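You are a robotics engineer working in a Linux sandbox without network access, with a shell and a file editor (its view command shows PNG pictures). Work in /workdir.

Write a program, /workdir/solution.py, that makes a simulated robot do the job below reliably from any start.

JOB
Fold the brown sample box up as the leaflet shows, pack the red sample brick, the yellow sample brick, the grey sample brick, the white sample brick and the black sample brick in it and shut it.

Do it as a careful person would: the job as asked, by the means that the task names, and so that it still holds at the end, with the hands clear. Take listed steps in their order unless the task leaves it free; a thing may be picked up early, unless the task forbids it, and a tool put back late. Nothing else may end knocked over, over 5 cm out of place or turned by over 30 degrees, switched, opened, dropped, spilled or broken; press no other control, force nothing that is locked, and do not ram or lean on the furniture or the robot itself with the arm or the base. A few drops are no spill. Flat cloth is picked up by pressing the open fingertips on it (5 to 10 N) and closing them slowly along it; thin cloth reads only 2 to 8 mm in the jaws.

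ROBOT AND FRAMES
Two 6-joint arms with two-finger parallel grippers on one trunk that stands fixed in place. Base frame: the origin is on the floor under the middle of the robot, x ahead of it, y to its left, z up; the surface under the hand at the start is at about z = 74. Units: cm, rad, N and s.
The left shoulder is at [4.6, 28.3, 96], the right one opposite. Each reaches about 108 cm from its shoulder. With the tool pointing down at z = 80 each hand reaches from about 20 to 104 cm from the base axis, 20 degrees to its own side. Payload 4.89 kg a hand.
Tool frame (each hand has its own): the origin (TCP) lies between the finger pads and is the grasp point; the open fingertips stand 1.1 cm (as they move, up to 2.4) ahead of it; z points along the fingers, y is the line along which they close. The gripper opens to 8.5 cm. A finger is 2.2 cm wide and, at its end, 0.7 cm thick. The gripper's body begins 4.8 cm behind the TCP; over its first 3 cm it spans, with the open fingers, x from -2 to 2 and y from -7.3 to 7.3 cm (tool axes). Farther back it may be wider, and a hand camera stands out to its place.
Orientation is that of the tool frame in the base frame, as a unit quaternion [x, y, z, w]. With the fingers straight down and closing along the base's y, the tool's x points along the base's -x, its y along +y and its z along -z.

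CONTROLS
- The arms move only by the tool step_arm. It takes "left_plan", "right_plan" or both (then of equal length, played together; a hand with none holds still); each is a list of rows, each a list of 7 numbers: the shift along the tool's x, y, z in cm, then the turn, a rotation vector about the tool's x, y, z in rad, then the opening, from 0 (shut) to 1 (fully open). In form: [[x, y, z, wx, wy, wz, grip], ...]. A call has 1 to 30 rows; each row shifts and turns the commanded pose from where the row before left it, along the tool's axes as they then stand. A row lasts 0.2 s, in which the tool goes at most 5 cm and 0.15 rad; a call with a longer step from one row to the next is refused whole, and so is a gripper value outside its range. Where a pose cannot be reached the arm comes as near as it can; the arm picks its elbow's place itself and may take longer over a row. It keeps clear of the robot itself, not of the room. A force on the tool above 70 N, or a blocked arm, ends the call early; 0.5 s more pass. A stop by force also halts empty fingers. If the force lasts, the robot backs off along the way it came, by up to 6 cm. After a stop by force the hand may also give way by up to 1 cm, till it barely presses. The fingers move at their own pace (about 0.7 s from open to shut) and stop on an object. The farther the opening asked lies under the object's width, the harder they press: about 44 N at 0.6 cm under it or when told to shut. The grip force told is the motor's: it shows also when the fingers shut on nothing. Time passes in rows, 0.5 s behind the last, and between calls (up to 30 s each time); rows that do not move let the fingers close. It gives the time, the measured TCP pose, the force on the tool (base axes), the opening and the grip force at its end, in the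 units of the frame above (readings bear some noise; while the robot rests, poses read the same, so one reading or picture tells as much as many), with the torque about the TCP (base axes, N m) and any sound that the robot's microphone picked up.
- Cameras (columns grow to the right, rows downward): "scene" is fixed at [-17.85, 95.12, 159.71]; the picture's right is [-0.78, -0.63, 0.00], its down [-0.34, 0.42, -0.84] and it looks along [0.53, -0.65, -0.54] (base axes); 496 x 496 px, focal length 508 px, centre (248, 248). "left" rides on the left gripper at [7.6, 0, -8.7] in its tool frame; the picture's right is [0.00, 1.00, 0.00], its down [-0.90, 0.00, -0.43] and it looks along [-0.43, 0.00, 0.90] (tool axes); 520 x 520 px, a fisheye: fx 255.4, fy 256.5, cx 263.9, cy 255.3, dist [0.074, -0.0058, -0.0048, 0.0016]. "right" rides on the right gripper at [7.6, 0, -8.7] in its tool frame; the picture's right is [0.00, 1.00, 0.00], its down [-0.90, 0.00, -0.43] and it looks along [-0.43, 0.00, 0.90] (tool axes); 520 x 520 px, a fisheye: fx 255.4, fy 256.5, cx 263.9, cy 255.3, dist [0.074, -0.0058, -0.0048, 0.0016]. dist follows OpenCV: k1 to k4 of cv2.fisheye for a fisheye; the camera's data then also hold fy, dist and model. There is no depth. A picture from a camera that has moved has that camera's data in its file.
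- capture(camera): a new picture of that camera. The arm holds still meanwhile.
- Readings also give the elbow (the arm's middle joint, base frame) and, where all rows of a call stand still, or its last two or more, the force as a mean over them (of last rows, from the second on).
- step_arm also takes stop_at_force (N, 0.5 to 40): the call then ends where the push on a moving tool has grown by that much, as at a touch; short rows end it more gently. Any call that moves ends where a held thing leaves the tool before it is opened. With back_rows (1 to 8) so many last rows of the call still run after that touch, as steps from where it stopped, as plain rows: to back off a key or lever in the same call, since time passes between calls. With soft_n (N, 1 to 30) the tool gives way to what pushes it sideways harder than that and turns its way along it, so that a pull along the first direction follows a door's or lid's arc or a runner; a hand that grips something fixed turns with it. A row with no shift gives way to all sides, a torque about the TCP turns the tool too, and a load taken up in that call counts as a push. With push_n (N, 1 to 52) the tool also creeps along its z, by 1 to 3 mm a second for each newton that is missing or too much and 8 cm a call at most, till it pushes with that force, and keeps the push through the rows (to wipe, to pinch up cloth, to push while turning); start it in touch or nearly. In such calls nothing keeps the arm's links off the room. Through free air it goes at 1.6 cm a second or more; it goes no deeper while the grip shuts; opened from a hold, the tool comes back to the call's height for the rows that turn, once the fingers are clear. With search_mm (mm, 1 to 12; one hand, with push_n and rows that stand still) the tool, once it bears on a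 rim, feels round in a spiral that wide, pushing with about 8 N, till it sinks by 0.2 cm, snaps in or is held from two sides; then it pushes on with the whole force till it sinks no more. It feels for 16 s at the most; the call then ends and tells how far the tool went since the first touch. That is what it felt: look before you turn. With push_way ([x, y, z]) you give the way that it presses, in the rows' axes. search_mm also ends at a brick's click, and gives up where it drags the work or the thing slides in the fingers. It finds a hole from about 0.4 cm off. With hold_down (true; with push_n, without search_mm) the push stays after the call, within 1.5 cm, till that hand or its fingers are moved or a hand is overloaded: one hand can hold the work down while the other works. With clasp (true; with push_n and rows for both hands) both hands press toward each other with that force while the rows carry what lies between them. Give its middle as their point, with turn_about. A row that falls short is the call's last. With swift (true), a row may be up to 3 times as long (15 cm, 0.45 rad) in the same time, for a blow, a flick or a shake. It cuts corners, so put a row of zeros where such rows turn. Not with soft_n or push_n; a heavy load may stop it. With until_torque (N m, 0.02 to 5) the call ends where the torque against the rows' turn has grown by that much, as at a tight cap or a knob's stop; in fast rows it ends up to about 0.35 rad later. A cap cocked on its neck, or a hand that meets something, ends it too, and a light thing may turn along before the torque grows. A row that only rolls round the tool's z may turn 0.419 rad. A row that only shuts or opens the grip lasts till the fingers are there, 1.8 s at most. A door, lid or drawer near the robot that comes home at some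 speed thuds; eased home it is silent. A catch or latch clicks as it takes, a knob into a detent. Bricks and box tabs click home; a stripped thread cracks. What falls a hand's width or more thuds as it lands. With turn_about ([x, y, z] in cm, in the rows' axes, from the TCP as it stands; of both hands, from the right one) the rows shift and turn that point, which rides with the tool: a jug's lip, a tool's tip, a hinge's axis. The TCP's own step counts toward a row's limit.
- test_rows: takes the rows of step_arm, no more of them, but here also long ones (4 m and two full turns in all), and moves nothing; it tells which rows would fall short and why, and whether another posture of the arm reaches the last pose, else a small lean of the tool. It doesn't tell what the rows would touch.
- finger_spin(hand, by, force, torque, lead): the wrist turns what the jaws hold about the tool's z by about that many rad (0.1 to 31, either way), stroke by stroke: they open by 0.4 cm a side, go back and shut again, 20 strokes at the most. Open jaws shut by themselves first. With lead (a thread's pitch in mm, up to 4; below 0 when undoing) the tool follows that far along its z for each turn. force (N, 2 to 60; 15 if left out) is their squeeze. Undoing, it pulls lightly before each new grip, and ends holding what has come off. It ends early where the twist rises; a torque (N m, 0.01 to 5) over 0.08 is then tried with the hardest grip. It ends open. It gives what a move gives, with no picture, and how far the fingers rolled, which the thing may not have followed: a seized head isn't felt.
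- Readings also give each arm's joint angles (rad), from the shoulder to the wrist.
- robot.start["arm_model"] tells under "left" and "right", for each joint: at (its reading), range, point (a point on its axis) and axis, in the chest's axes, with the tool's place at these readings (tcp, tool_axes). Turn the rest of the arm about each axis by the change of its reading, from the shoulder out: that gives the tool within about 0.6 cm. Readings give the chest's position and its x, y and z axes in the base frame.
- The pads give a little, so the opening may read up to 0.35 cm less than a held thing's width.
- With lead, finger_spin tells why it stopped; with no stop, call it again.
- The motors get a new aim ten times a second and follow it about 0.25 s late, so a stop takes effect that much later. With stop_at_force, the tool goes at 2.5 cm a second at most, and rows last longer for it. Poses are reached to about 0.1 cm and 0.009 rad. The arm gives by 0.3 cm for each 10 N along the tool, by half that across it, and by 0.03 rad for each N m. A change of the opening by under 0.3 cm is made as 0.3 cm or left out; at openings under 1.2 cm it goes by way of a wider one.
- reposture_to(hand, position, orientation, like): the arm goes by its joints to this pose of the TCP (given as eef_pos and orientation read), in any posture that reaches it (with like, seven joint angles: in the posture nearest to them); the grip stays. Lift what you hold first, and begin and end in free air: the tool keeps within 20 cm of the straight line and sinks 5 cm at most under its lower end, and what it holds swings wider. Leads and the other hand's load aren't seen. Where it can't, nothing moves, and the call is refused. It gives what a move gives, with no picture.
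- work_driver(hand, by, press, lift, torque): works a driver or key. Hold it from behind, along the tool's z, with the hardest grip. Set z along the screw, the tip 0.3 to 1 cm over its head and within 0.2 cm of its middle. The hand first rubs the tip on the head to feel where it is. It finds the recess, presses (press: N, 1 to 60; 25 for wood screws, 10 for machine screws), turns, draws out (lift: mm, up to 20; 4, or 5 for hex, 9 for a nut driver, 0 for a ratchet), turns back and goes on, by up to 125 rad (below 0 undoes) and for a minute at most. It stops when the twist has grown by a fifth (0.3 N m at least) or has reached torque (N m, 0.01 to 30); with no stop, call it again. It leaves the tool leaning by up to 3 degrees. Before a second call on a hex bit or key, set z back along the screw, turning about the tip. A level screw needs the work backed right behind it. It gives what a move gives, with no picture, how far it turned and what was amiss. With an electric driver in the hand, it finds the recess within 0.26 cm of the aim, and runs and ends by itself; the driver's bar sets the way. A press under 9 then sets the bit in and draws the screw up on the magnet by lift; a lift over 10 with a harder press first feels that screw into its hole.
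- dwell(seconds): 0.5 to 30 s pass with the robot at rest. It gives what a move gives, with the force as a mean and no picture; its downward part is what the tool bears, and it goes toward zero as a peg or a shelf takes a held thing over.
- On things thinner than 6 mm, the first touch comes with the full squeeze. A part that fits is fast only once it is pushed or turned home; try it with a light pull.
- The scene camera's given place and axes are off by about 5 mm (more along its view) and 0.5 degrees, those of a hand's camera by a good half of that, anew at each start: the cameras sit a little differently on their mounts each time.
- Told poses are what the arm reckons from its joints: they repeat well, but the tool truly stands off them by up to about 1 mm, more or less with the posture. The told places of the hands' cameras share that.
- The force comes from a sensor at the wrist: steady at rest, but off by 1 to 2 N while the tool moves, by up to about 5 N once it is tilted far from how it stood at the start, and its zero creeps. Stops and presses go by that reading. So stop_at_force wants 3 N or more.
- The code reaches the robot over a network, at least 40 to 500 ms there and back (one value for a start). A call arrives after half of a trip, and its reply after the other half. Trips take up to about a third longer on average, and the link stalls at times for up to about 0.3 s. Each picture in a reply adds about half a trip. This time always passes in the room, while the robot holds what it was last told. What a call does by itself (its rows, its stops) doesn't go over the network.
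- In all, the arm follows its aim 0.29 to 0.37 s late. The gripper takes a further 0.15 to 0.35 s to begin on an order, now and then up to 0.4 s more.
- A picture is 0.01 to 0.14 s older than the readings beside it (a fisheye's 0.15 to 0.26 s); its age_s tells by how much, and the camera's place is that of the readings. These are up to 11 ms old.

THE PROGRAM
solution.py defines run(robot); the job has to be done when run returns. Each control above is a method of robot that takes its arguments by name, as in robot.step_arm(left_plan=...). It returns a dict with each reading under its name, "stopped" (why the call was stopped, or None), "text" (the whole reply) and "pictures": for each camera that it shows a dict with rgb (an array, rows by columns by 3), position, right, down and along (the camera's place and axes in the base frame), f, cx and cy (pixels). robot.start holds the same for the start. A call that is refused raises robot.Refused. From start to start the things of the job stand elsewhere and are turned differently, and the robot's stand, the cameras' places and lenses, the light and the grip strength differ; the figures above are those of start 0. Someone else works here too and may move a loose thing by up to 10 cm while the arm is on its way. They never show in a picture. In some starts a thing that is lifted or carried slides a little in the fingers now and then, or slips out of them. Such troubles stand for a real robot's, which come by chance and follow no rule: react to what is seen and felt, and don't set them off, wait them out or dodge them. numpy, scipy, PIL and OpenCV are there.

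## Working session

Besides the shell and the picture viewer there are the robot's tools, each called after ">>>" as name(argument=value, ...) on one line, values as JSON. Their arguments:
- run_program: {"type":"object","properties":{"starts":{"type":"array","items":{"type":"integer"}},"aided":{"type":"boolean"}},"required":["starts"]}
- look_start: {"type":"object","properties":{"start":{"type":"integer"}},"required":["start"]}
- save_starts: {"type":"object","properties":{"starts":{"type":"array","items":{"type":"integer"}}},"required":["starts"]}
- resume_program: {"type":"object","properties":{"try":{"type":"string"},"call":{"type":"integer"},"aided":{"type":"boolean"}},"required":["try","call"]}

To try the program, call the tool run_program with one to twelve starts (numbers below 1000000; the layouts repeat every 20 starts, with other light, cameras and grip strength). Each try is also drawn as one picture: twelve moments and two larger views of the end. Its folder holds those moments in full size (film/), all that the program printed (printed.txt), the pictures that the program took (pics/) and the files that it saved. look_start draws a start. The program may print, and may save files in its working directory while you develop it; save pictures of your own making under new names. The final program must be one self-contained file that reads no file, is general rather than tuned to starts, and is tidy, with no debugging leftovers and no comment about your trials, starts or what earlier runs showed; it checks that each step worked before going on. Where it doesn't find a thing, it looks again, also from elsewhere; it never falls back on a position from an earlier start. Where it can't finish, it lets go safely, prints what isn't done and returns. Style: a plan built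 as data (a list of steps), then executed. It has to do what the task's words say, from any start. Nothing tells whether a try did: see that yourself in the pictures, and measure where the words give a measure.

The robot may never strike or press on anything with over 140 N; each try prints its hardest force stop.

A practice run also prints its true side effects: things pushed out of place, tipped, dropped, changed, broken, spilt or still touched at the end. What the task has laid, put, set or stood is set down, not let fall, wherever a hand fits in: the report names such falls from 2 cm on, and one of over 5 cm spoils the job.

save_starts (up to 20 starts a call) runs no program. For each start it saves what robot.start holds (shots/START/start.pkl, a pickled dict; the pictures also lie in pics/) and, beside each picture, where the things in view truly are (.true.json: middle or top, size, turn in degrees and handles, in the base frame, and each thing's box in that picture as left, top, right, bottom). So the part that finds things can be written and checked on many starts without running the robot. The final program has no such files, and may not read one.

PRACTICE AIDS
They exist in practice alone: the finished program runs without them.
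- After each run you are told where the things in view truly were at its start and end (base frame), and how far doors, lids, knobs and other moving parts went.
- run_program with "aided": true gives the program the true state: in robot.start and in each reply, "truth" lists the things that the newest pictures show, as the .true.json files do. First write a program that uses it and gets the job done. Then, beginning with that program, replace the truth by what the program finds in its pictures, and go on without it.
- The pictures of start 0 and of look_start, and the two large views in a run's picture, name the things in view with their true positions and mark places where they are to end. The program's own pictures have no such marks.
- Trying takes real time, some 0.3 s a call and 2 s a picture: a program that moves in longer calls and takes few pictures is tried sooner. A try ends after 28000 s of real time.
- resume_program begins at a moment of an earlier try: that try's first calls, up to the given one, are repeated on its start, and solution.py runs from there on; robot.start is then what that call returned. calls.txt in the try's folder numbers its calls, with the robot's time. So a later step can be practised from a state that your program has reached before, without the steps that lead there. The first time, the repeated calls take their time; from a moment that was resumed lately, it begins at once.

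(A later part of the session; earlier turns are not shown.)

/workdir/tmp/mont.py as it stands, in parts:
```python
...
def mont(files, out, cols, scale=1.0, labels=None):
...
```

>>> run_program(starts=[401,402,403,404,407,411,412,414,415,417])

```text
start 401: the program ran to its end; ended at 1203 s after 613 calls; force stops 0; side effects: none; picture: runs/055_start401/film.png
truly, at the start (base frame, cm): brown sample box middle [50.2, 0.3, 74.1], turned 74.0 degrees; red sample brick middle [47.2, -30.5, 74.9], turned 172.0 degrees; brown sample box inside top [50.1, 0.4, 74.3], turned 74.0 degrees; yellow sample brick middle [75.4, -21.0, 74.9], turned -157.0 degrees; grey sample brick middle [67.0, -29.2, 74.9], turned -136.0 degrees; white sample brick middle [53.5, 31.6, 74.9], turned 75.0 degrees; black sample brick middle [63.3, 19.9, 74.9], turned 108.0 degrees; leaflet middle [82.0, 45.7, 87.3], turned -99.0 degrees; brown sample box left front ear middle [56.5, -14.0, 74.1], turned to -0.0 degrees (shut 90.0, open 0.0); brown sample box left side middle [46.9, -11.2, 74.1], turned to 0.0 degrees (shut 90.0, open 0.0); brown sample box right front ear middle [63.2, 9.0, 74.1], turned to -0.0 degrees (shut 90.0, open 0.0); brown sample box wall top middle [62.2, -3.2, 74.1], turned to 0.0 degrees (shut 90.0, open 0.0); brown sample box front wall middle [59.6, -2.4, 74.1], turned to -0.0 degrees (shut 90.0, open 0.0); brown sample box inner wall middle [64.8, -3.9, 74.1], turned to 0.0 degrees (shut 90.0, open 0.0); brown sample box right side middle [53.6, 11.8, 74.1], turned to -0.0 degrees (shut 90.0, open 0.0); brown sample box left back ear middle [37.6, -8.5, 74.1], turned to 0.0 degrees (shut 90.0, open 0.0)
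truly, at the end (base frame, cm): brown sample box middle [47.1, -11.7, 74.1], turned -148.0 degrees; red sample brick middle [47.3, -12.0, 75.2], turned -58.0 degrees; brown sample box inside top [47.2, -11.8, 74.3], turned -148.0 degrees; yellow sample brick middle [44.8, -13.7, 75.2], turned 122.0 degrees; grey sample brick middle [42.3, -15.4, 75.2], turned 122.0 degrees; white sample brick middle [50.3, -10.3, 75.2], turned -58.0 degrees; black sample brick middle [53.0, -8.4, 75.2], turned -58.0 degrees; brown sample box right back ear middle [44.9, -21.4, 76.5], turned to 89.4 degrees (shut 90.0, open 0.0); brown sample box right lid wing middle [39.6, -16.9, 77.0], turned to 90.5 degrees (shut 90.0, open 0.0); brown sample box back wall middle [51.1, -18.0, 76.5], turned to 87.4 degrees (shut 90.0, open 0.0); brown sample box right side middle [38.9, -16.8, 76.5], turned to 89.3 degrees (shut 90.0, open 0.0); brown sample box lid middle [47.5, -12.3, 78.8], turned to 93.2 degrees (shut 90.0, open 0.0); brown sample box left back ear middle [56.8, -14.0, 76.5], turned to 89.5 degrees (shut 90.0, open 0.0)
truly, parts that move: brown sample box left front ear turns from 90 (shut) to 0 (open) degrees: -0 at the start, -19.5 to 161.3 on the way, 89.6 at the end; brown sample box left side turns from 90 (shut) to 0 (open) degrees: 0 at the start, 0 to 143.1 on the way, 89.9 at the end; brown sample box right front ear turns from 90 (shut) to 0 (open) degrees: -0 at the start, -16 to 162.3 on the way, 89.6 at the end; brown sample box wall top turns from 90 (shut) to 0 (open) degrees: 0 at the start, 0 to 97.7 on the way, 87.3 at the end; brown sample box front wall turns from 90 (shut) to 0 (open) degrees: -0 at the start, -0 to 91.1 on the way, 89.4 at the end; brown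 sample box inner wall turns from 90 (shut) to 0 (open) degrees: 0 at the start, 0 to 108.8 on the way, 91.8 at the end; brown sample box right side turns from 90 (shut) to 0 (open) degrees: -0 at the start, -0 to 141.8 on the way, 89.3 at the end; brown sample box left back ear turns from 90 (shut) to 0 (open) degrees: 0 at the start, -19.5 to 160.4 on the way, 89.5 at the end
The box is folded, packed and shut.

start 402: the program ran to its end; ended at 1065 s after 574 calls; force stops 0; side effects: none; picture: runs/055_start402/film.png
truly, at the start (base frame, cm): brown sample box middle [66.0, 6.9, 74.1], turned -77.0 degrees; red sample brick middle [51.7, -20.6, 74.9], turned -107.0 degrees; brown sample box inside top [66.1, 7.0, 74.3], turned -77.0 degrees; yellow sample brick middle [73.6, -19.6, 74.9], turned -148.0 degrees; grey sample brick middle [57.0, -31.8, 74.9], turned -71.0 degrees; white sample brick middle [52.5, 30.2, 74.9], turned -173.0 degrees; black sample brick middle [79.4, 30.0, 74.9], turned -108.0 degrees; brown sample box left side middle [63.2, 18.6, 74.1], turned to 0.0 degrees (shut 90.0, open 0.0); brown sample box left front ear middle [53.5, 16.3, 74.1], turned to -0.0 degrees (shut 90.0, open 0.0); brown sample box right front ear middle [59.0, -7.0, 74.1], turned to -0.0 degrees (shut 90.0, open 0.0); brown sample box left back ear middle [72.7, 20.8, 74.1], turned to 0.0 degrees (shut 90.0, open 0.0); brown sample box front wall middle [56.5, 4.7, 74.1], turned to -0.0 degrees (shut 90.0, open 0.0); brown sample box wall top middle [53.8, 4.1, 74.1], turned to -0.0 degrees (shut 90.0, open 0.0); brown sample box inner wall middle [51.3, 3.5, 74.1], turned to 0.0 degrees (shut 90.0, open 0.0); brown sample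 box right side middle [68.7, -4.8, 74.1], turned to 0.0 degrees (shut 90.0, open 0.0); brown sample box back wall middle [75.5, 9.2, 74.1], turned to -0.0 degrees (shut 90.0, open 0.0)
truly, at the end (base frame, cm): brown sample box middle [53.4, -11.2, 74.1], turned -149.0 degrees; red sample brick middle [53.9, -11.8, 75.2], turned 121.0 degrees; brown sample box inside top [53.5, -11.3, 74.3], turned -149.0 degrees; yellow sample brick middle [51.1, -13.1, 75.2], turned 121.0 degrees; grey sample brick middle [48.2, -14.9, 75.2], turned 121.0 degrees; white sample brick middle [56.3, -9.9, 75.2], turned 121.0 degrees; black sample brick middle [59.4, -8.2, 75.2], turned 121.0 degrees; brown sample box right back ear middle [51.1, -20.9, 76.5], turned to 89.5 degrees (shut 90.0, open 0.0); brown sample box right lid wing middle [45.8, -16.4, 77.0], turned to 90.0 degrees (shut 90.0, open 0.0); brown sample box right side middle [45.1, -16.2, 76.5], turned to 89.3 degrees (shut 90.0, open 0.0); brown sample box back wall middle [57.3, -17.6, 76.5], turned to 87.3 degrees (shut 90.0, open 0.0); brown sample box lid middle [53.8, -11.8, 78.8], turned to 93.2 degrees (shut 90.0, open 0.0)
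truly, parts that move: brown sample box left side turns from 90 (shut) to 0 (open) degrees: 0 at the start, 0 to 142.5 on the way, 89.9 at the end; brown sample box left front ear turns from 90 (shut) to 0 (open) degrees: -0 at the start, -17.8 to 159.1 on the way, 89.6 at the end; brown sample box right front ear turns from 90 (shut) to 0 (open) degrees: -0 at the start, -14.1 to 160.6 on the way, 89.6 at the end; brown sample box left back ear turns from 90 (shut) to 0 (open) degrees: 0 at the start, -17.8 to 160.8 on the way, 89.4 at the end; brown sample box front wall turns from 90 (shut) to 0 (open) degrees: -0 at the start, -0 to 90.6 on the way, 89.4 at the end; brown sample box wall top turns from 90 (shut) to 0 (open) degrees: -0 at the start, -0 to 98.2 on the way, 86.9 at the end; brown sample box inner wall turns from 90 (shut) to 0 (open) degrees: 0 at the start, 0 to 109.2 on the way, 92.2 at the end; brown sample box right side turns from 90 (shut) to 0 (open) degrees: 0 at the start, 0 to 141.2 on the way, 89.3 at the end
The box is folded, packed and shut.

start 403: the program ran to its end; ended at 1134 s after 604 calls; force stops 0; side effects: none; picture: runs/055_start403/film.png
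truly, at the start (base frame, cm): brown sample box middle [48.6, -4.0, 74.1], turned -88.0 degrees; red sample brick middle [54.6, -27.9, 74.9], turned 36.0 degrees; brown sample box inside top [48.8, -4.0, 74.3], turned -88.0 degrees; yellow sample brick middle [44.5, -26.2, 74.9], turned 2.0 degrees; grey sample brick middle [63.9, -21.0, 74.9], turned -35.0 degrees; white sample brick middle [55.2, 24.6, 74.9], turned 44.0 degrees; black sample brick middle [46.6, 21.9, 74.9], turned -162.0 degrees; brown sample box left back ear middle [57.9, 8.3, 74.1], turned to 0.0 degrees (shut 90.0, open 0.0); brown sample box left side middle [48.2, 8.0, 74.1], turned to 0.0 degrees (shut 90.0, open 0.0); brown sample box right side middle [49.0, -16.0, 74.1], turned to 0.0 degrees (shut 90.0, open 0.0); brown sample box left lid wing middle [67.6, 7.6, 74.1], turned to 0.0 degrees (shut 90.0, open 0.0); brown sample box right back ear middle [58.7, -15.7, 74.1], turned to 0.0 degrees (shut 90.0, open 0.0); brown sample box left front ear middle [38.2, 7.6, 74.1], turned to -0.0 degrees (shut 90.0, open 0.0); brown sample box right front ear middle [39.0, -16.4, 74.1], turned to -0.0 degrees (shut 90.0, open 0.0); brown sample box back wall middle [58.4, -3.7, 74.1], turned to -0.0 degrees (shut 90.0, open 0.0); brown sample box lid middle [67.6, -3.4, 74.1], turned to 0.0 degrees (shut 90.0, open 0.0)
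truly, at the end (base frame, cm): brown sample box middle [47.3, -11.4, 74.1], turned -149.0 degrees; red sample brick middle [47.7, -11.9, 75.2], turned -59.0 degrees; brown sample box inside top [47.4, -11.6, 74.3], turned -149.0 degrees; yellow sample brick middle [44.9, -13.6, 75.2], turned -59.0 degrees; grey sample brick middle [42.3, -15.2, 75.2], turned 122.0 degrees; white sample brick middle [50.4, -10.1, 75.2], turned -59.0 degrees; black sample brick middle [53.0, -8.4, 75.2], turned 122.0 degrees; brown sample box right back ear middle [45.0, -21.2, 76.5], turned to 89.4 degrees (shut 90.0, open 0.0); brown sample box right lid wing middle [39.7, -16.6, 77.0], turned to 91.4 degrees (shut 90.0, open 0.0); brown sample box back wall middle [51.2, -17.9, 76.5], turned to 87.3 degrees (shut 90.0, open 0.0); brown sample box right side middle [39.0, -16.5, 76.5], turned to 89.3 degrees (shut 90.0, open 0.0); brown sample box lid middle [47.7, -12.1, 78.8], turned to 93.3 degrees (shut 90.0, open 0.0); leaflet middle [76.5, 35.3, 87.3], turned -101.0 degrees; brown sample box left back ear middle [57.0, -13.9, 76.5], turned to 89.4 degrees (shut 90.0, open 0.0)
truly, parts that move: brown sample box left back ear turns from 90 (shut) to 0 (open) degrees: 0 at the start, -17.8 to 157.6 on the way, 89.4 at the end; brown sample box left side turns from 90 (shut) to 0 (open) degrees: 0 at the start, 0 to 142.5 on the way, 90.1 at the end; brown sample box right side turns from 90 (shut) to 0 (open) degrees: 0 at the start, 0 to 141.8 on the way, 89.3 at the end; brown sample box left lid wing turns from 90 (shut) to 0 (open) degrees: 0 at the start, 0 to 152.6 on the way, 89 at the end; brown sample box right back ear turns from 90 (shut) to 0 (open) degrees: 0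 at the start, -15.8 to 160.6 on the way, 89.4 at the end; brown sample box left front ear turns from 90 (shut) to 0 (open) degrees: -0 at the start, -17.8 to 160.9 on the way, 89.6 at the end; brown sample box right front ear turns from 90 (shut) to 0 (open) degrees: -0 at the start, -15.8 to 163.6 on the way, 89.6 at the end; brown sample box back wall turns from 90 (shut) to 0 (open) degrees: -0 at the start, -1.2 to 90.7 on the way, 87.3 at the end
Could not pack the yellow brick: the fingers missed the yellow brick.
The box is folded, packed and shut.

start 404: the program ran to its end; ended at 1159 s after 581 calls; force stops 0; side effects: none; picture: runs/055_start404/film.png
truly, at the start (base frame, cm): brown sample box middle [57.4, 7.9, 74.1], turned -74.0 degrees; red sample brick middle [46.7, -15.2, 74.9], turned 107.0 degrees; brown sample box inside top [57.5, 8.0, 74.3], turned -74.0 degrees; yellow sample brick middle [31.9, -5.7, 74.9], turned -97.0 degrees; grey sample brick middle [27.4, -20.4, 74.9], turned 142.0 degrees; white sample brick middle [41.7, 27.0, 74.9], turned 38.0 degrees; black sample brick middle [28.8, 25.6, 74.9], turned 157.0 degrees; brown sample box left back ear middle [63.3, 22.2, 74.1], turned to 0.0 degrees (shut 90.0, open 0.0); leaflet middle [76.9, 50.0, 87.3], turned -90.0 degrees; brown sample box left side middle [54.0, 19.5, 74.1], turned to 0.0 degrees (shut 90.0, open 0.0); brown sample box left lid wing middle [72.8, 23.9, 74.1], turned to 0.0 degrees (shut 90.0, open 0.0); brown sample box right side middle [60.7, -3.6, 74.1], turned to 0.0 degrees (shut 90.0, open 0.0); brown sample box right back ear middle [70.0, -0.9, 74.1], turned to 0.0 degrees (shut 90.0, open 0.0); brown sample box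 left front ear middle [44.4, 16.6, 74.1], turned to -0.0 degrees (shut 90.0, open 0.0); brown sample box back wall middle [66.7, 10.7, 74.1], turned to -0.0 degrees (shut 90.0, open 0.0); brown sample box right front ear middle [51.1, -6.4, 74.1], turned to -0.0 degrees (shut 90.0, open 0.0)
truly, at the end (base frame, cm): brown sample box middle [47.4, -11.4, 74.1], turned -148.0 degrees; red sample brick middle [47.8, -11.7, 75.2], turned -58.0 degrees; brown sample box inside top [47.4, -11.5, 74.3], turned -148.0 degrees; yellow sample brick middle [45.1, -13.2, 75.2], turned 122.0 degrees; grey sample brick middle [42.1, -15.1, 75.2], turned -58.0 degrees; white sample brick middle [50.2, -10.0, 75.2], turned -58.0 degrees; black sample brick middle [53.3, -8.2, 75.2], turned -58.0 degrees; brown sample box right back ear middle [45.1, -21.1, 76.5], turned to 89.4 degrees (shut 90.0, open 0.0); brown sample box right lid wing middle [39.8, -16.6, 77.0], turned to 91.3 degrees (shut 90.0, open 0.0); brown sample box back wall middle [51.3, -17.7, 76.5], turned to 87.3 degrees (shut 90.0, open 0.0); brown sample box right side middle [39.1, -16.5, 76.5], turned to 89.3 degrees (shut 90.0, open 0.0); brown sample box lid middle [47.7, -12.0, 78.8], turned to 93.1 degrees (shut 90.0, open 0.0); leaflet middle [76.9, 50.0, 87.3], turned -90.0 degrees; brown sample box left back ear middle [57.1, -13.7, 76.5], turned to 89.4 degrees (shut 90.0, open 0.0)
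truly, parts that move: brown sample box left back ear turns from 90 (shut) to 0 (open) degrees: 0 at the start, -14.5 to 157.2 on the way, 89.4 at the end; brown sample box left side turns from 90 (shut) to 0 (open) degrees: 0 at the start, 0 to 141.4 on the way, 89.8 at the end; brown sample box left lid wing turns from 90 (shut) to 0 (open) degrees: 0 at the start, 0 to 152 on the way, 89.6 at the end; brown sample box right side turns from 90 (shut) to 0 (open) degrees: 0 at the start, 0 to 141.2 on the way, 89.3 at the end; brown sample box right back ear turns from 90 (shut) to 0 (open) degrees: 0 at the start, -13.9 to 160.1 on the way, 89.4 at the end; brown sample box left front ear turns from 90 (shut) to 0 (open) degrees: -0 at the start, -14.5 to 162 on the way, 89.6 at the end; brown sample box back wall turns from 90 (shut) to 0 (open) degrees: -0 at the start, -1.2 to 90.7 on the way, 87.3 at the end; brown sample box right front ear turns from 90 (shut) to 0 (open) degrees: -0 at the start, -13.9 to 159.6 on the way, 89.6 at the end
The box is folded, packed and shut.

start 407: the program ran to its end; ended at 1270 s after 591 calls; force stops 0; side effects: none; picture: runs/055_start407/film.png
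truly, at the start (base frame, cm): brown sample box middle [35.8, -13.2, 74.1], turned -102.0 degrees; red sample brick middle [45.2, -43.1, 74.9], turned 66.0 degrees; brown sample box inside top [35.9, -13.2, 74.3], turned -102.0 degrees; yellow sample brick middle [38.5, -31.0, 74.9], turned 162.0 degrees; grey sample brick middle [54.1, -38.5, 74.9], turned 127.0 degrees; white sample brick middle [35.7, 12.5, 74.9], turned -122.0 degrees; black sample brick middle [45.3, 11.8, 74.9], turned -71.0 degrees; brown sample box left lid wing middle [57.0, -6.5, 74.1], turned to 0.0 degrees (shut 90.0, open 0.0); brown sample box left back ear middle [47.8, -3.5, 74.1], turned to 0.0 degrees (shut 90.0, open 0.0); brown sample box lid middle [54.4, -17.2, 74.1], turned to -0.0 degrees (shut 90.0, open 0.0); brown sample box back wall middle [45.3, -15.2, 74.1], turned to -0.0 degrees (shut 90.0, open 0.0); brown sample box lid flap middle [63.0, -19.0, 74.1], turned to 0.0 degrees (shut 90.0, open 0.0); brown sample box left side middle [38.3, -1.4, 74.1], turned to 0.0 degrees (shut 90.0, open 0.0); brown sample box right lid wing middle [52.3, -28.0, 74.1], turned to 0.0 degrees (shut 90.0, open 0.0); brown sample box right back ear middle [42.7, -26.9, 74.1], turned to 0.0 degrees (shut 90.0, open 0.0); leaflet middle [67.9, 26.4, 87.3], turned -98.0 degrees
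truly, at the end (base frame, cm): brown sample box middle [47.6, -11.3, 74.1], turned -148.0 degrees; red sample brick middle [47.7, -11.8, 75.2], turned -58.0 degrees; brown sample box inside top [47.7, -11.4, 74.3], turned -148.0 degrees; yellow sample brick middle [45.2, -13.5, 75.2], turned -58.0 degrees; grey sample brick middle [42.2, -15.2, 75.2], turned -58.0 degrees; white sample brick middle [50.7, -10.1, 75.2], turned 122.0 degrees; black sample brick middle [53.2, -8.3, 75.2], turned -58.0 degrees; brown sample box right back ear middle [45.4, -21.0, 76.5], turned to 89.4 degrees (shut 90.0, open 0.0); leaflet middle [67.9, 26.4, 87.3], turned -98.0 degrees; brown sample box right lid wing middle [39.9, -16.6, 77.0], turned to 88.0 degrees (shut 90.0, open 0.0); brown sample box back wall middle [51.6, -17.7, 76.5], turned to 87.3 degrees (shut 90.0, open 0.0); brown sample box right side middle [39.4, -16.4, 76.5], turned to 89.2 degrees (shut 90.0, open 0.0); brown sample box lid middle [48.0, -11.9, 78.8], turned to 92.8 degrees (shut 90.0, open 0.0); brown sample box left back ear middle [57.3, -13.6, 76.5], turned to 89.4 degrees (shut 90.0, open 0.0)
truly, parts that move: brown sample box left lid wing turns from 90 (shut) to 0 (open) degrees: 0 at the start, -0.2 to 155.5 on the way, 91.3 at the end; brown sample box left back ear turns from 90 (shut) to 0 (open) degrees: 0 at the start, -20.3 to 156.7 on the way, 89.4 at the end; brown sample box lid turns from 90 (shut) to 0 (open) degrees: -0 at the start, -3.9 to 92.8 on the way, 92.8 at the end; brown sample box back wall turns from 90 (shut) to 0 (open) degrees: -0 at the start, -1.3 to 90.6 on the way, 87.3 at the end; brown sample box lid flap turns from 90 (shut) to 0 (open) degrees: 0 at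 the start, 0 to 113.2 on the way, 86.7 at the end; brown sample box left side turns from 90 (shut) to 0 (open) degrees: 0 at the start, 0 to 143.4 on the way, 89.7 at the end; brown sample box right lid wing turns from 90 (shut) to 0 (open) degrees: 0 at the start, -0.9 to 148.6 on the way, 88 at the end; brown sample box right back ear turns from 90 (shut) to 0 (open) degrees: 0 at the start, -20.6 to 158.1 on the way, 89.4 at the end
The box is folded, packed and shut.

start 411: the program ran to its end; ended at 1201 s after 661 calls; force stops 0; side effects: none; picture: runs/055_start411/film.png
truly, at the start (base frame, cm): brown sample box middle [43.6, -4.2, 74.1], turned -73.0 degrees; red sample brick middle [28.2, -21.7, 74.9], turned -144.0 degrees; brown sample box inside top [43.8, -4.2, 74.3], turned -73.0 degrees; yellow sample brick middle [42.8, -35.0, 74.9], turned -3.0 degrees; grey sample brick middle [58.3, -26.0, 74.9], turned -110.0 degrees; white sample brick middle [32.6, 26.2, 74.9], turned 37.0 degrees; black sample brick middle [43.6, 16.7, 74.9], turned -6.0 degrees; brown sample box left lid wing middle [58.8, 12.0, 74.1], turned to 0.0 degrees (shut 90.0, open 0.0); brown sample box lid middle [61.8, 1.4, 74.1], turned to 0.0 degrees (shut 90.0, open 0.0); brown sample box lid flap middle [70.2, 4.0, 74.1], turned to 0.0 degrees (shut 90.0, open 0.0); brown sample box left back ear middle [49.3, 10.1, 74.1], turned to 0.0 degrees (shut 90.0, open 0.0); brown sample box back wall middle [52.9, -1.3, 74.1], turned to -0.0 degrees (shut 90.0, open 0.0); brown sample box right lid wing middle [65.3, -9.0, 74.1], turned to 0.0 degrees (shut 90.0, open 0.0); leaflet middle [77.0, 33.4, 87.3], turned -82.0 degrees; brown sample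 box left side middle [40.1, 7.2, 74.1], turned to 0.0 degrees (shut 90.0, open 0.0); brown sample box right back ear middle [56.4, -12.8, 74.1], turned to 0.0 degrees (shut 90.0, open 0.0)
truly, at the end (base frame, cm): brown sample box middle [47.6, -11.3, 74.1], turned -149.0 degrees; red sample brick middle [47.9, -11.7, 75.2], turned 121.0 degrees; brown sample box inside top [47.7, -11.5, 74.3], turned -149.0 degrees; yellow sample brick middle [45.3, -13.2, 75.2], turned 121.0 degrees; grey sample brick middle [42.5, -15.0, 75.2], turned 122.0 degrees; white sample brick middle [50.5, -9.8, 75.2], turned -59.0 degrees; black sample brick middle [53.6, -8.0, 75.2], turned 122.0 degrees; brown sample box right back ear middle [45.3, -21.0, 76.5], turned to 89.4 degrees (shut 90.0, open 0.0); brown sample box right lid wing middle [40.0, -16.4, 77.0], turned to 89.0 degrees (shut 90.0, open 0.0); brown sample box back wall middle [51.5, -17.7, 76.5], turned to 87.6 degrees (shut 90.0, open 0.0); brown sample box right side middle [39.4, -16.3, 76.5], turned to 89.2 degrees (shut 90.0, open 0.0); brown sample box lid middle [48.0, -11.9, 78.8], turned to 92.7 degrees (shut 90.0, open 0.0); leaflet middle [77.0, 33.4, 87.3], turned -82.0 degrees; brown sample box left back ear middle [57.3, -13.7, 76.5], turned to 89.5 degrees (shut 90.0, open 0.0)
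truly, parts that move: brown sample box left lid wing turns from 90 (shut) to 0 (open) degrees: 0 at the start, -0.3 to 154.4 on the way, 91.1 at the end; brown sample box lid turns from 90 (shut) to 0 (open) degrees: 0 at the start, -4.6 to 92.7 on the way, 92.7 at the end; brown sample box lid flap turns from 90 (shut) to 0 (open) degrees: 0 at the start, 0 to 113.4 on the way, 86.9 at the end; brown sample box left back ear turns from 90 (shut) to 0 (open) degrees: 0 at the start, -13 to 159.4 on the way, 89.5 at the end; brown sample box back wall turns from 90 (shut) to 0 (open) degrees: -0 at the start, -1.3 to 90.7 on the way, 87.6 at the end; brown sample box right lid wing turns from 90 (shut) to 0 (open) degrees: 0 at the start, -0.9 to 151.2 on the way, 89 at the end; brown sample box left side turns from 90 (shut) to 0 (open) degrees: 0 at the start, 0 to 140.7 on the way, 89.8 at the end; brown sample box right back ear turns from 90 (shut) to 0 (open) degrees: 0 at the start, -21.8 to 158.2 on the way, 89.4 at the end
Could not fold one side wall up: the grey brick slipped out.
Could not pack the yellow brick: the fingers missed the yellow brick.
Could not pack the black brick: the black brick slipped out.
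Could not pack the black brick: the black brick slipped out.
The box is folded, packed and shut.

start 412: the program ran to its end; ended at 982 s after 543 calls; force stops 0; side effects: none; picture: runs/055_start412/film.png
truly, at the start (base frame, cm): brown sample box middle [42.9, 0.2, 74.1], turned -124.0 degrees; red sample brick middle [52.0, -29.0, 74.9], turned -162.0 degrees; brown sample box inside top [43.1, 0.1, 74.3], turned -124.0 degrees; yellow sample brick middle [31.2, -19.2, 74.9], turned 66.0 degrees; grey sample brick middle [62.2, -32.8, 74.9], turned 155.0 degrees; white sample brick middle [39.4, 27.1, 74.9], turned -169.0 degrees; black sample brick middle [59.7, 29.3, 74.9], turned -108.0 degrees; brown sample box right lid wing middle [52.6, -19.8, 74.1], turned to 0.0 degrees (shut 90.0, open 0.0); brown sample box left side middle [49.7, 10.1, 74.1], turned to 0.0 degrees (shut 90.0, open 0.0); brown sample box lid flap middle [65.9, -15.6, 74.1], turned to 0.0 degrees (shut 90.0, open 0.0); brown sample box left back ear middle [57.7, 4.6, 74.1], turned to 0.0 degrees (shut 90.0, open 0.0); leaflet middle [77.3, 39.2, 87.3], turned -89.0 degrees; brown sample box left front ear middle [41.5, 15.7, 74.1], turned to -0.0 degrees (shut 90.0, open 0.0); brown sample box lid middle [58.6, -10.6, 74.1], turned to 0.0 degrees (shut 90.0, open 0.0); brown sample box right back ear middle [44.2, -15.2, 74.1], turned to 0.0 degrees (shut 90.0, open 0.0); brown sample box left lid wing middle [65.1, -1.7, 74.1], turned to 0.0 degrees (shut 90.0, open 0.0)
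truly, at the end (base frame, cm): brown sample box middle [47.5, -11.3, 74.1], turned -149.0 degrees; red sample brick middle [47.6, -11.6, 75.2], turned 121.0 degrees; brown sample box inside top [47.5, -11.4, 74.3], turned -149.0 degrees; yellow sample brick middle [44.9, -13.2, 75.2], turned -59.0 degrees; grey sample brick middle [42.4, -14.9, 75.2], turned -58.0 degrees; white sample brick middle [50.6, -9.9, 75.2], turned 122.0 degrees; black sample brick middle [53.1, -8.2, 75.2], turned 122.0 degrees; brown sample box right back ear middle [45.1, -21.0, 76.5], turned to 89.4 degrees (shut 90.0, open 0.0); brown sample box right lid wing middle [39.8, -16.4, 77.0], turned to 90.2 degrees (shut 90.0, open 0.0); brown sample box back wall middle [51.4, -17.7, 76.5], turned to 87.4 degrees (shut 90.0, open 0.0); brown sample box right side middle [39.2, -16.3, 76.5], turned to 89.2 degrees (shut 90.0, open 0.0); brown sample box lid middle [47.8, -11.9, 78.8], turned to 93.0 degrees (shut 90.0, open 0.0); leaflet middle [77.3, 39.2, 87.3], turned -89.0 degrees; brown sample box left back ear middle [57.1, -13.7, 76.5], turned to 89.5 degrees (shut 90.0, open 0.0)
truly, parts that move: brown sample box right lid wing turns from 90 (shut) to 0 (open) degrees: 0 at the start, -0.7 to 153.1 on the way, 90.2 at the end; brown sample box left side turns from 90 (shut) to 0 (open) degrees: 0 at the start, 0 to 141.2 on the way, 89.8 at the end; brown sample box lid flap turns from 90 (shut) to 0 (open) degrees: 0 at the start, 0 to 113.6 on the way, 86.6 at the end; brown sample box left back ear turns from 90 (shut) to 0 (open) degrees: 0 at the start, -14.1 to 161.1 on the way, 89.5 at the end; brown sample box left front ear turns from 90 (shut) to 0 (open) degrees: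 -0 at the start, -14.1 to 164.6 on the way, 89.6 at the end; brown sample box lid turns from 90 (shut) to 0 (open) degrees: 0 at the start, -3.5 to 93 on the way, 93 at the end; brown sample box right back ear turns from 90 (shut) to 0 (open) degrees: 0 at the start, -19.6 to 161.3 on the way, 89.4 at the end; brown sample box left lid wing turns from 90 (shut) to 0 (open) degrees: 0 at the start, -0.2 to 155.7 on the way, 91.7 at the end
The box is folded, packed and shut.

start 414: the program ran to its end; ended at 1303 s after 606 calls; force stops 0; side effects: none; picture: runs/055_start414/film.png
truly, at the start (base frame, cm): brown sample box middle [61.2, -20.3, 74.1], turned 12.0 degrees; red sample brick middle [47.8, -38.0, 74.9], turned 155.0 degrees; brown sample box inside top [61.2, -20.2, 74.3], turned 12.0 degrees; yellow sample brick middle [67.9, -45.9, 74.9], turned 12.0 degrees; grey sample brick middle [42.3, -25.3, 74.9], turned 2.0 degrees; white sample brick middle [60.6, 24.7, 74.9], turned 48.0 degrees; black sample brick middle [49.7, 19.4, 74.9], turned -36.0 degrees; brown sample box lid middle [57.3, -1.7, 74.1], turned to 0.0 degrees (shut 90.0, open 0.0); brown sample box lid flap middle [55.5, 6.9, 74.1], turned to 0.0 degrees (shut 90.0, open 0.0); brown sample box inner wall middle [64.3, -35.1, 74.1], turned to 0.0 degrees (shut 90.0, open 0.0); brown sample box wall top middle [63.8, -32.5, 74.1], turned to -0.0 degrees (shut 90.0, open 0.0); brown sample box left front ear middle [51.5, -32.6, 74.1], turned to -0.0 degrees (shut 90.0, open 0.0); brown sample box front wall middle [63.2, -29.9, 74.1], turned to -0.0 degrees (shut 90.0, open 0.0); brown sample box left lid wing middle [46.5, -3.7, 74.1], turned to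 0.0 degrees (shut 90.0, open 0.0); brown sample box right lid wing middle [68.0, 0.8, 74.1], turned to 0.0 degrees (shut 90.0, open 0.0); brown sample box back wall middle [59.2, -10.8, 74.1], turned to -0.0 degrees (shut 90.0, open 0.0)
truly, at the end (base frame, cm): brown sample box middle [50.5, -11.4, 74.1], turned -147.0 degrees; red sample brick middle [50.8, -11.7, 75.2], turned -58.0 degrees; brown sample box inside top [50.5, -11.5, 74.3], turned -147.0 degrees; yellow sample brick middle [48.1, -13.6, 75.2], turned -57.0 degrees; grey sample brick middle [45.6, -15.3, 75.2], turned 123.0 degrees; white sample brick middle [53.6, -10.0, 75.2], turned -57.0 degrees; black sample brick middle [56.1, -8.1, 75.2], turned 123.0 degrees; brown sample box right back ear middle [48.4, -21.2, 76.5], turned to 89.4 degrees (shut 90.0, open 0.0); brown sample box right lid wing middle [42.9, -16.7, 77.0], turned to 88.6 degrees (shut 90.0, open 0.0); brown sample box right side middle [42.3, -16.6, 76.5], turned to 89.2 degrees (shut 90.0, open 0.0); brown sample box back wall middle [54.5, -17.7, 76.5], turned to 87.3 degrees (shut 90.0, open 0.0); brown sample box lid middle [50.8, -12.0, 78.8], turned to 93.1 degrees (shut 90.0, open 0.0)
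truly, parts that move: brown sample box lid turns from 90 (shut) to 0 (open) degrees: 0 at the start, -1.7 to 93.1 on the way, 93.1 at the end; brown sample box lid flap turns from 90 (shut) to 0 (open) degrees: 0 at the start, 0 to 114 on the way, 86.5 at the end; brown sample box inner wall turns from 90 (shut) to 0 (open) degrees: 0 at the start, 0 to 108.9 on the way, 89.9 at the end; brown sample box wall top turns from 90 (shut) to 0 (open) degrees: -0 at the start, -0 to 97.3 on the way, 89.3 at the end; brown sample box left front ear turns from 90 (shut) to 0 (open) degrees: -0 at the start, -15.7 to 160.1 on the way, 89.6 at the end; brown sample box front wall turns from 90 (shut) to 0 (open) degrees: -0 at the start, -0 to 90.8 on the way, 89.4 at the end; brown sample box left lid wing turns from 90 (shut) to 0 (open) degrees: 0 at the start, 0 to 149.3 on the way, 88.2 at the end; brown sample box right lid wing turns from 90 (shut) to 0 (open) degrees: 0 at the start, -0.8 to 149.3 on the way, 88.6 at the end
Could not fold one side wall up: the fingers missed the red brick.
The box is folded, packed and shut.

start 415: the program ran to its end; ended at 1219 s after 644 calls; force stops 0; side effects: none; picture: runs/055_start415/film.png
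truly, at the start (base frame, cm): brown sample box middle [67.8, -4.3, 74.1], turned 80.0 degrees; red sample brick middle [46.7, -20.6, 74.9], turned 131.0 degrees; brown sample box inside top [67.6, -4.3, 74.3], turned 80.0 degrees; yellow sample brick middle [62.5, -23.9, 74.9], turned -2.0 degrees; grey sample brick middle [84.2, -25.5, 74.9], turned -8.0 degrees; white sample brick middle [55.7, 20.5, 74.9], turned 140.0 degrees; black sample brick middle [71.6, 24.1, 74.9], turned 152.0 degrees; brown sample box left back ear middle [56.0, -14.4, 74.1], turned to 0.0 degrees (shut 90.0, open 0.0); brown sample box left side middle [65.6, -16.2, 74.1], turned to 0.0 degrees (shut 90.0, open 0.0); brown sample box right back ear middle [60.4, 9.2, 74.1], turned to 0.0 degrees (shut 90.0, open 0.0); brown sample box left lid wing middle [46.8, -11.7, 74.1], turned to 0.0 degrees (shut 90.0, open 0.0); brown sample box right lid wing middle [50.7, 9.9, 74.1], turned to 0.0 degrees (shut 90.0, open 0.0); brown sample box right side middle [69.9, 7.5, 74.1], turned to 0.0 degrees (shut 90.0, open 0.0); brown sample box left front ear middle [75.4, -18.0, 74.1], turned to -0.0 degrees (shut 90.0, open 0.0); brown sample box back wall middle [58.1, -2.6, 74.1], turned to -0.0 degrees (shut 90.0, open 0.0); brown sample box lid middle [49.0, -0.9, 74.1], turned to 0.0 degrees (shut 90.0, open 0.0)
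truly, at the end (base frame, cm): brown sample box middle [50.2, -11.3, 74.1], turned -148.0 degrees; red sample brick middle [50.5, -11.8, 75.2], turned -58.0 degrees; brown sample box inside top [50.3, -11.4, 74.3], turned -148.0 degrees; yellow sample brick middle [47.7, -13.4, 75.2], turned 122.0 degrees; grey sample brick middle [45.1, -15.2, 75.2], turned 122.0 degrees; white sample brick middle [53.2, -10.2, 75.2], turned -58.0 degrees; black sample brick middle [55.7, -8.4, 75.2], turned -58.0 degrees; brown sample box right back ear middle [48.0, -21.0, 76.5], turned to 89.4 degrees (shut 90.0, open 0.0); brown sample box right lid wing middle [42.6, -16.5, 77.0], turned to 88.8 degrees (shut 90.0, open 0.0); brown sample box right side middle [42.0, -16.4, 76.5], turned to 89.2 degrees (shut 90.0, open 0.0); brown sample box back wall middle [54.2, -17.7, 76.5], turned to 87.3 degrees (shut 90.0, open 0.0); brown sample box lid middle [50.6, -11.9, 78.8], turned to 93.0 degrees (shut 90.0, open 0.0)
truly, parts that move: brown sample box left back ear turns from 90 (shut) to 0 (open) degrees: 0 at the start, -15 to 157.1 on the way, 89.4 at the end; brown sample box left side turns from 90 (shut) to 0 (open) degrees: 0 at the start, 0 to 141.7 on the way, 89.8 at the end; brown sample box right back ear turns from 90 (shut) to 0 (open) degrees: 0 at the start, -14.4 to 158.5 on the way, 89.4 at the end; brown sample box left lid wing turns from 90 (shut) to 0 (open) degrees: 0 at the start, 0 to 152 on the way, 89.5 at the end; brown sample box right lid wing turns from 90 (shut) to 0 (open) degrees: 0 at the start, -0.8 to 151 on the way, 88.8 at the end; brown sample box right side turns from 90 (shut) to 0 (open) degrees: 0 at the start, 0 to 141.4 on the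 way, 89.2 at the end; brown sample box left front ear turns from 90 (shut) to 0 (open) degrees: -0 at the start, -15 to 159.6 on the way, 89.6 at the end; brown sample box back wall turns from 90 (shut) to 0 (open) degrees: -0 at the start, -1.3 to 90.6 on the way, 87.3 at the end
Could not pack the red brick: the fingers missed the red brick.
The box is folded, packed and shut.

start 417: the program ran to its end; ended at 1155 s after 615 calls; force stops 0; side effects: none; picture: runs/055_start417/film.png
truly, at the start (base frame, cm): brown sample box middle [69.1, -3.0, 74.1], turned 68.0 degrees; red sample brick middle [37.8, -11.6, 74.9], turned 67.0 degrees; brown sample box inside top [69.0, -3.0, 74.3], turned 68.0 degrees; yellow sample brick middle [44.5, -26.3, 74.9], turned 30.0 degrees; grey sample brick middle [65.5, -27.1, 74.9], turned 125.0 degrees; white sample brick middle [47.3, 35.5, 74.9], turned -109.0 degrees; black sample brick middle [60.0, 27.1, 74.9], turned 52.0 degrees; brown sample box right lid wing middle [55.4, 14.5, 74.1], turned to 0.0 degrees (shut 90.0, open 0.0); brown sample box right back ear middle [64.7, 11.7, 74.1], turned to 0.0 degrees (shut 90.0, open 0.0); brown sample box left back ear middle [55.6, -10.4, 74.1], turned to 0.0 degrees (shut 90.0, open 0.0); brown sample box right side middle [73.7, 8.1, 74.1], turned to 0.0 degrees (shut 90.0, open 0.0); brown sample box left side middle [64.6, -14.2, 74.1], turned to 0.0 degrees (shut 90.0, open 0.0); brown sample box lid middle [51.5, 4.2, 74.1], turned to 0.0 degrees (shut 90.0, open 0.0); brown sample box back wall middle [60.1, 0.7, 74.1], turned to -0.0 degrees (shut 90.0, open 0.0); brown sample box left lid wing middle [47.1, -5.9, 74.1], turned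 to 0.0 degrees (shut 90.0, open 0.0); leaflet middle [87.3, 35.5, 87.3], turned -98.0 degrees
truly, at the end (base frame, cm): brown sample box middle [47.3, -11.4, 74.1], turned -148.0 degrees; red sample brick middle [47.6, -11.5, 75.2], turned -59.0 degrees; brown sample box inside top [47.4, -11.6, 74.3], turned -148.0 degrees; yellow sample brick middle [44.7, -13.5, 75.2], turned 122.0 degrees; grey sample brick middle [42.2, -15.1, 75.2], turned -58.0 degrees; white sample brick middle [50.2, -10.1, 75.2], turned 122.0 degrees; black sample brick middle [52.9, -8.3, 75.2], turned -58.0 degrees; brown sample box right back ear middle [45.1, -21.1, 76.5], turned to 89.4 degrees (shut 90.0, open 0.0); brown sample box right lid wing middle [39.7, -16.6, 77.0], turned to 90.3 degrees (shut 90.0, open 0.0); brown sample box back wall middle [51.3, -17.8, 76.5], turned to 87.3 degrees (shut 90.0, open 0.0); brown sample box right side middle [39.1, -16.5, 76.5], turned to 89.2 degrees (shut 90.0, open 0.0); brown sample box lid middle [47.7, -12.0, 78.8], turned to 92.8 degrees (shut 90.0, open 0.0); brown sample box left back ear middle [57.0, -13.7, 76.5], turned to 89.5 degrees (shut 90.0, open 0.0)
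truly, parts that move: brown sample box right lid wing turns from 90 (shut) to 0 (open) degrees: 0 at the start, -0.8 to 153.2 on the way, 90.3 at the end; brown sample box right back ear turns from 90 (shut) to 0 (open) degrees: 0 at the start, -14.6 to 159.7 on the way, 89.4 at the end; brown sample box left back ear turns from 90 (shut) to 0 (open) degrees: 0 at the start, -13.8 to 161.9 on the way, 89.5 at the end; brown sample box right side turns from 90 (shut) to 0 (open) degrees: 0 at the start, 0 to 141.5 on the way, 89.2 at the end; brown sample box left side turns from 90 (shut) to 0 (open) degrees: 0 at the start, 0 to 141.1 on the way, 90.3 at the end; brown sample box lid turns from 90 (shut) to 0 (open) degrees: 0 at the start, -1.9 to 92.8 on the way, 92.8 at the end; brown sample box back wall turns from 90 (shut) to 0 (open) degrees: -0 at the start, -1.3 to 90.7 on the way, 87.3 at the end; brown sample box left lid wing turns from 90 (shut) to 0 (open) degrees: 0 at the start, -0.3 to 152.9 on the way, 90 at the end
Could not pack the yellow brick: the yellow brick slipped out.
The box is folded, packed and shut.
```

View /workdir/runs/055_start411/film.png

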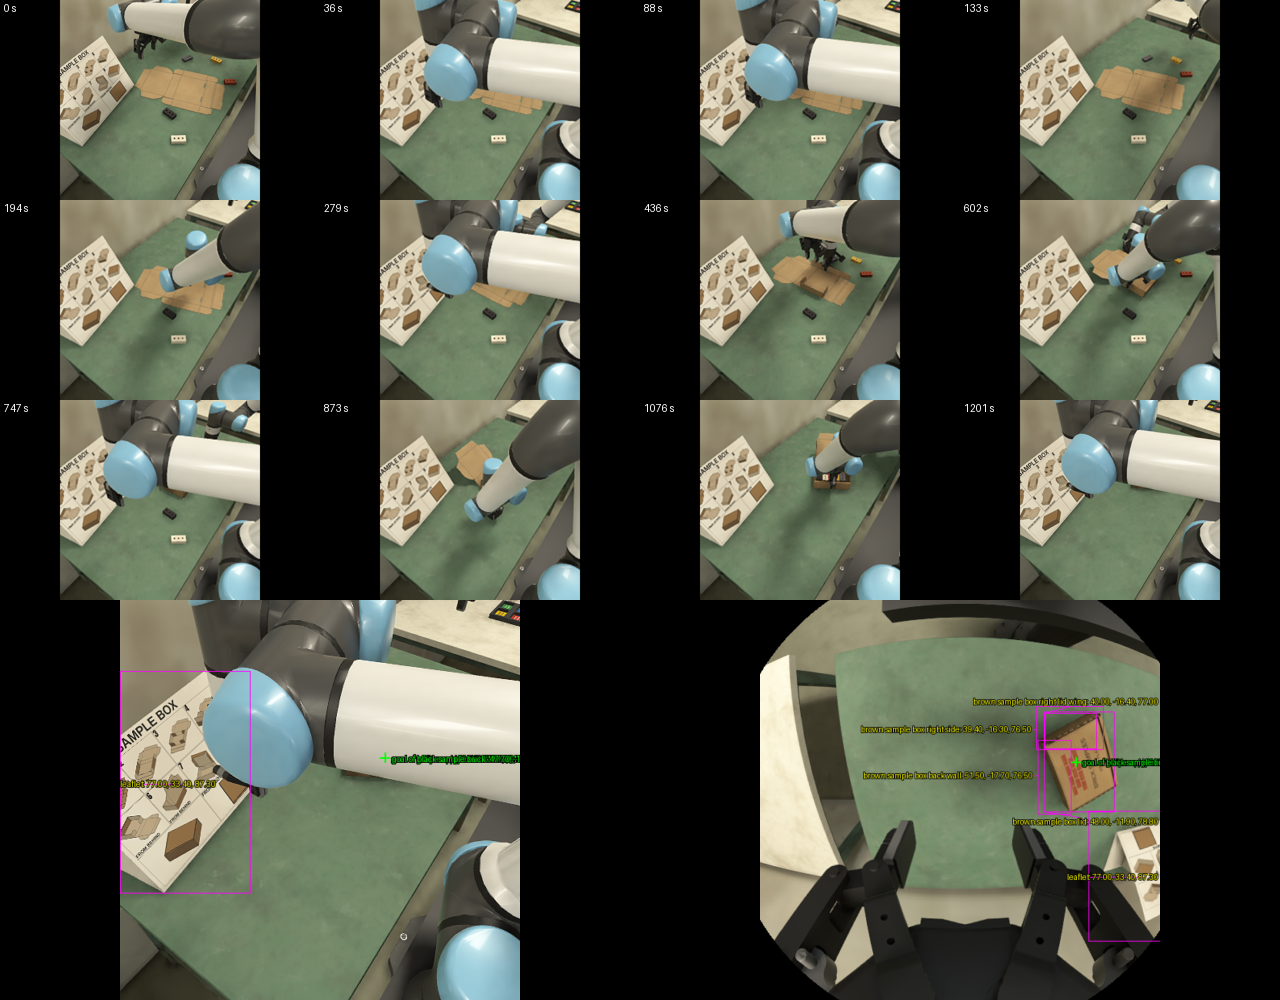

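```bash
cd /workdir; ls runs/055_start411 runs/055_start411/film; ls runs/055_start411/pics | tail -5; head -5 runs/055_start411/calls.txt; cat tmp/mont.py
```

```text
runs/055_start411:
calls.txt
film
film.png
pics
printed.txt
solution.py

runs/055_start411/film:
00_0s.png
01_36s.png
02_88s.png
03_133s.png
04_194s.png
05_279s.png
06_436s.png
07_602s.png
08_747s.png
09_873s.png
10_1076s.png
11_1201s.png
675_right.png
685_right.json
685_right.png
717_right.json
717_right.png
1 0.1 s capture
2 0.2 s capture
3 1.6 s step_arm
4 2.5 s step_arm
5 4.2 s step_arm
import sys, cv2, numpy as np
def mont(files, out, cols, scale=1.0, labels=None):
    ims=[cv2.imread(f) if isinstance(f,str) else f for f in files]
    ims=[cv2.resize(i,None,fx=scale,fy=scale,interpolation=cv2.INTER_AREA if scale<1 else cv2.INTER_CUBIC) for i in ims]
    h=max(i.shape[0] for i in ims); w=max(i.shape[1] for i in ims)
    rows=(len(ims)+cols-1)//cols
    M=np.zeros((rows*h,cols*w,3),np.uint8)
    for k,i in enumerate(ims):
        r,c=divmod(k,cols); M[r*h:r*h+i.shape[0],c*w:c*w+i.shape[1]]=i
        cv2.putText(M,str(labels[k]) if labels else str(k),(c*w+4,r*h+16),0,0.55,(0,255,255),2)
    cv2.imwrite(out,M)
if __name__=='__main__':
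    import os
    fs=sys.argv[4:]
    mont(fs,sys.argv[1],int(sys.argv[2]),float(sys.argv[3]),[os.path.basename(f)[:-4] for f in fs])
```

```bash
cd /workdir; cat > tmp/ends.py <<'E'
import sys,glob,cv2; sys.path.insert(0,'/workdir/tmp')
from mont import mont
ds=sorted(glob.glob(f'/workdir/runs/{sys.argv[1]}_start*'))
ims=[cv2.imread(sorted(glob.glob(d+'/pics/*_right.png'))[-1])[90:400,110:420] for d in ds]
mont(ims,'/workdir/tmp/ends.png',4,1.15,[d.split('start')[-1] for d in ds])
E
python3 tmp/ends.py 055
```

```text
(no output)
```

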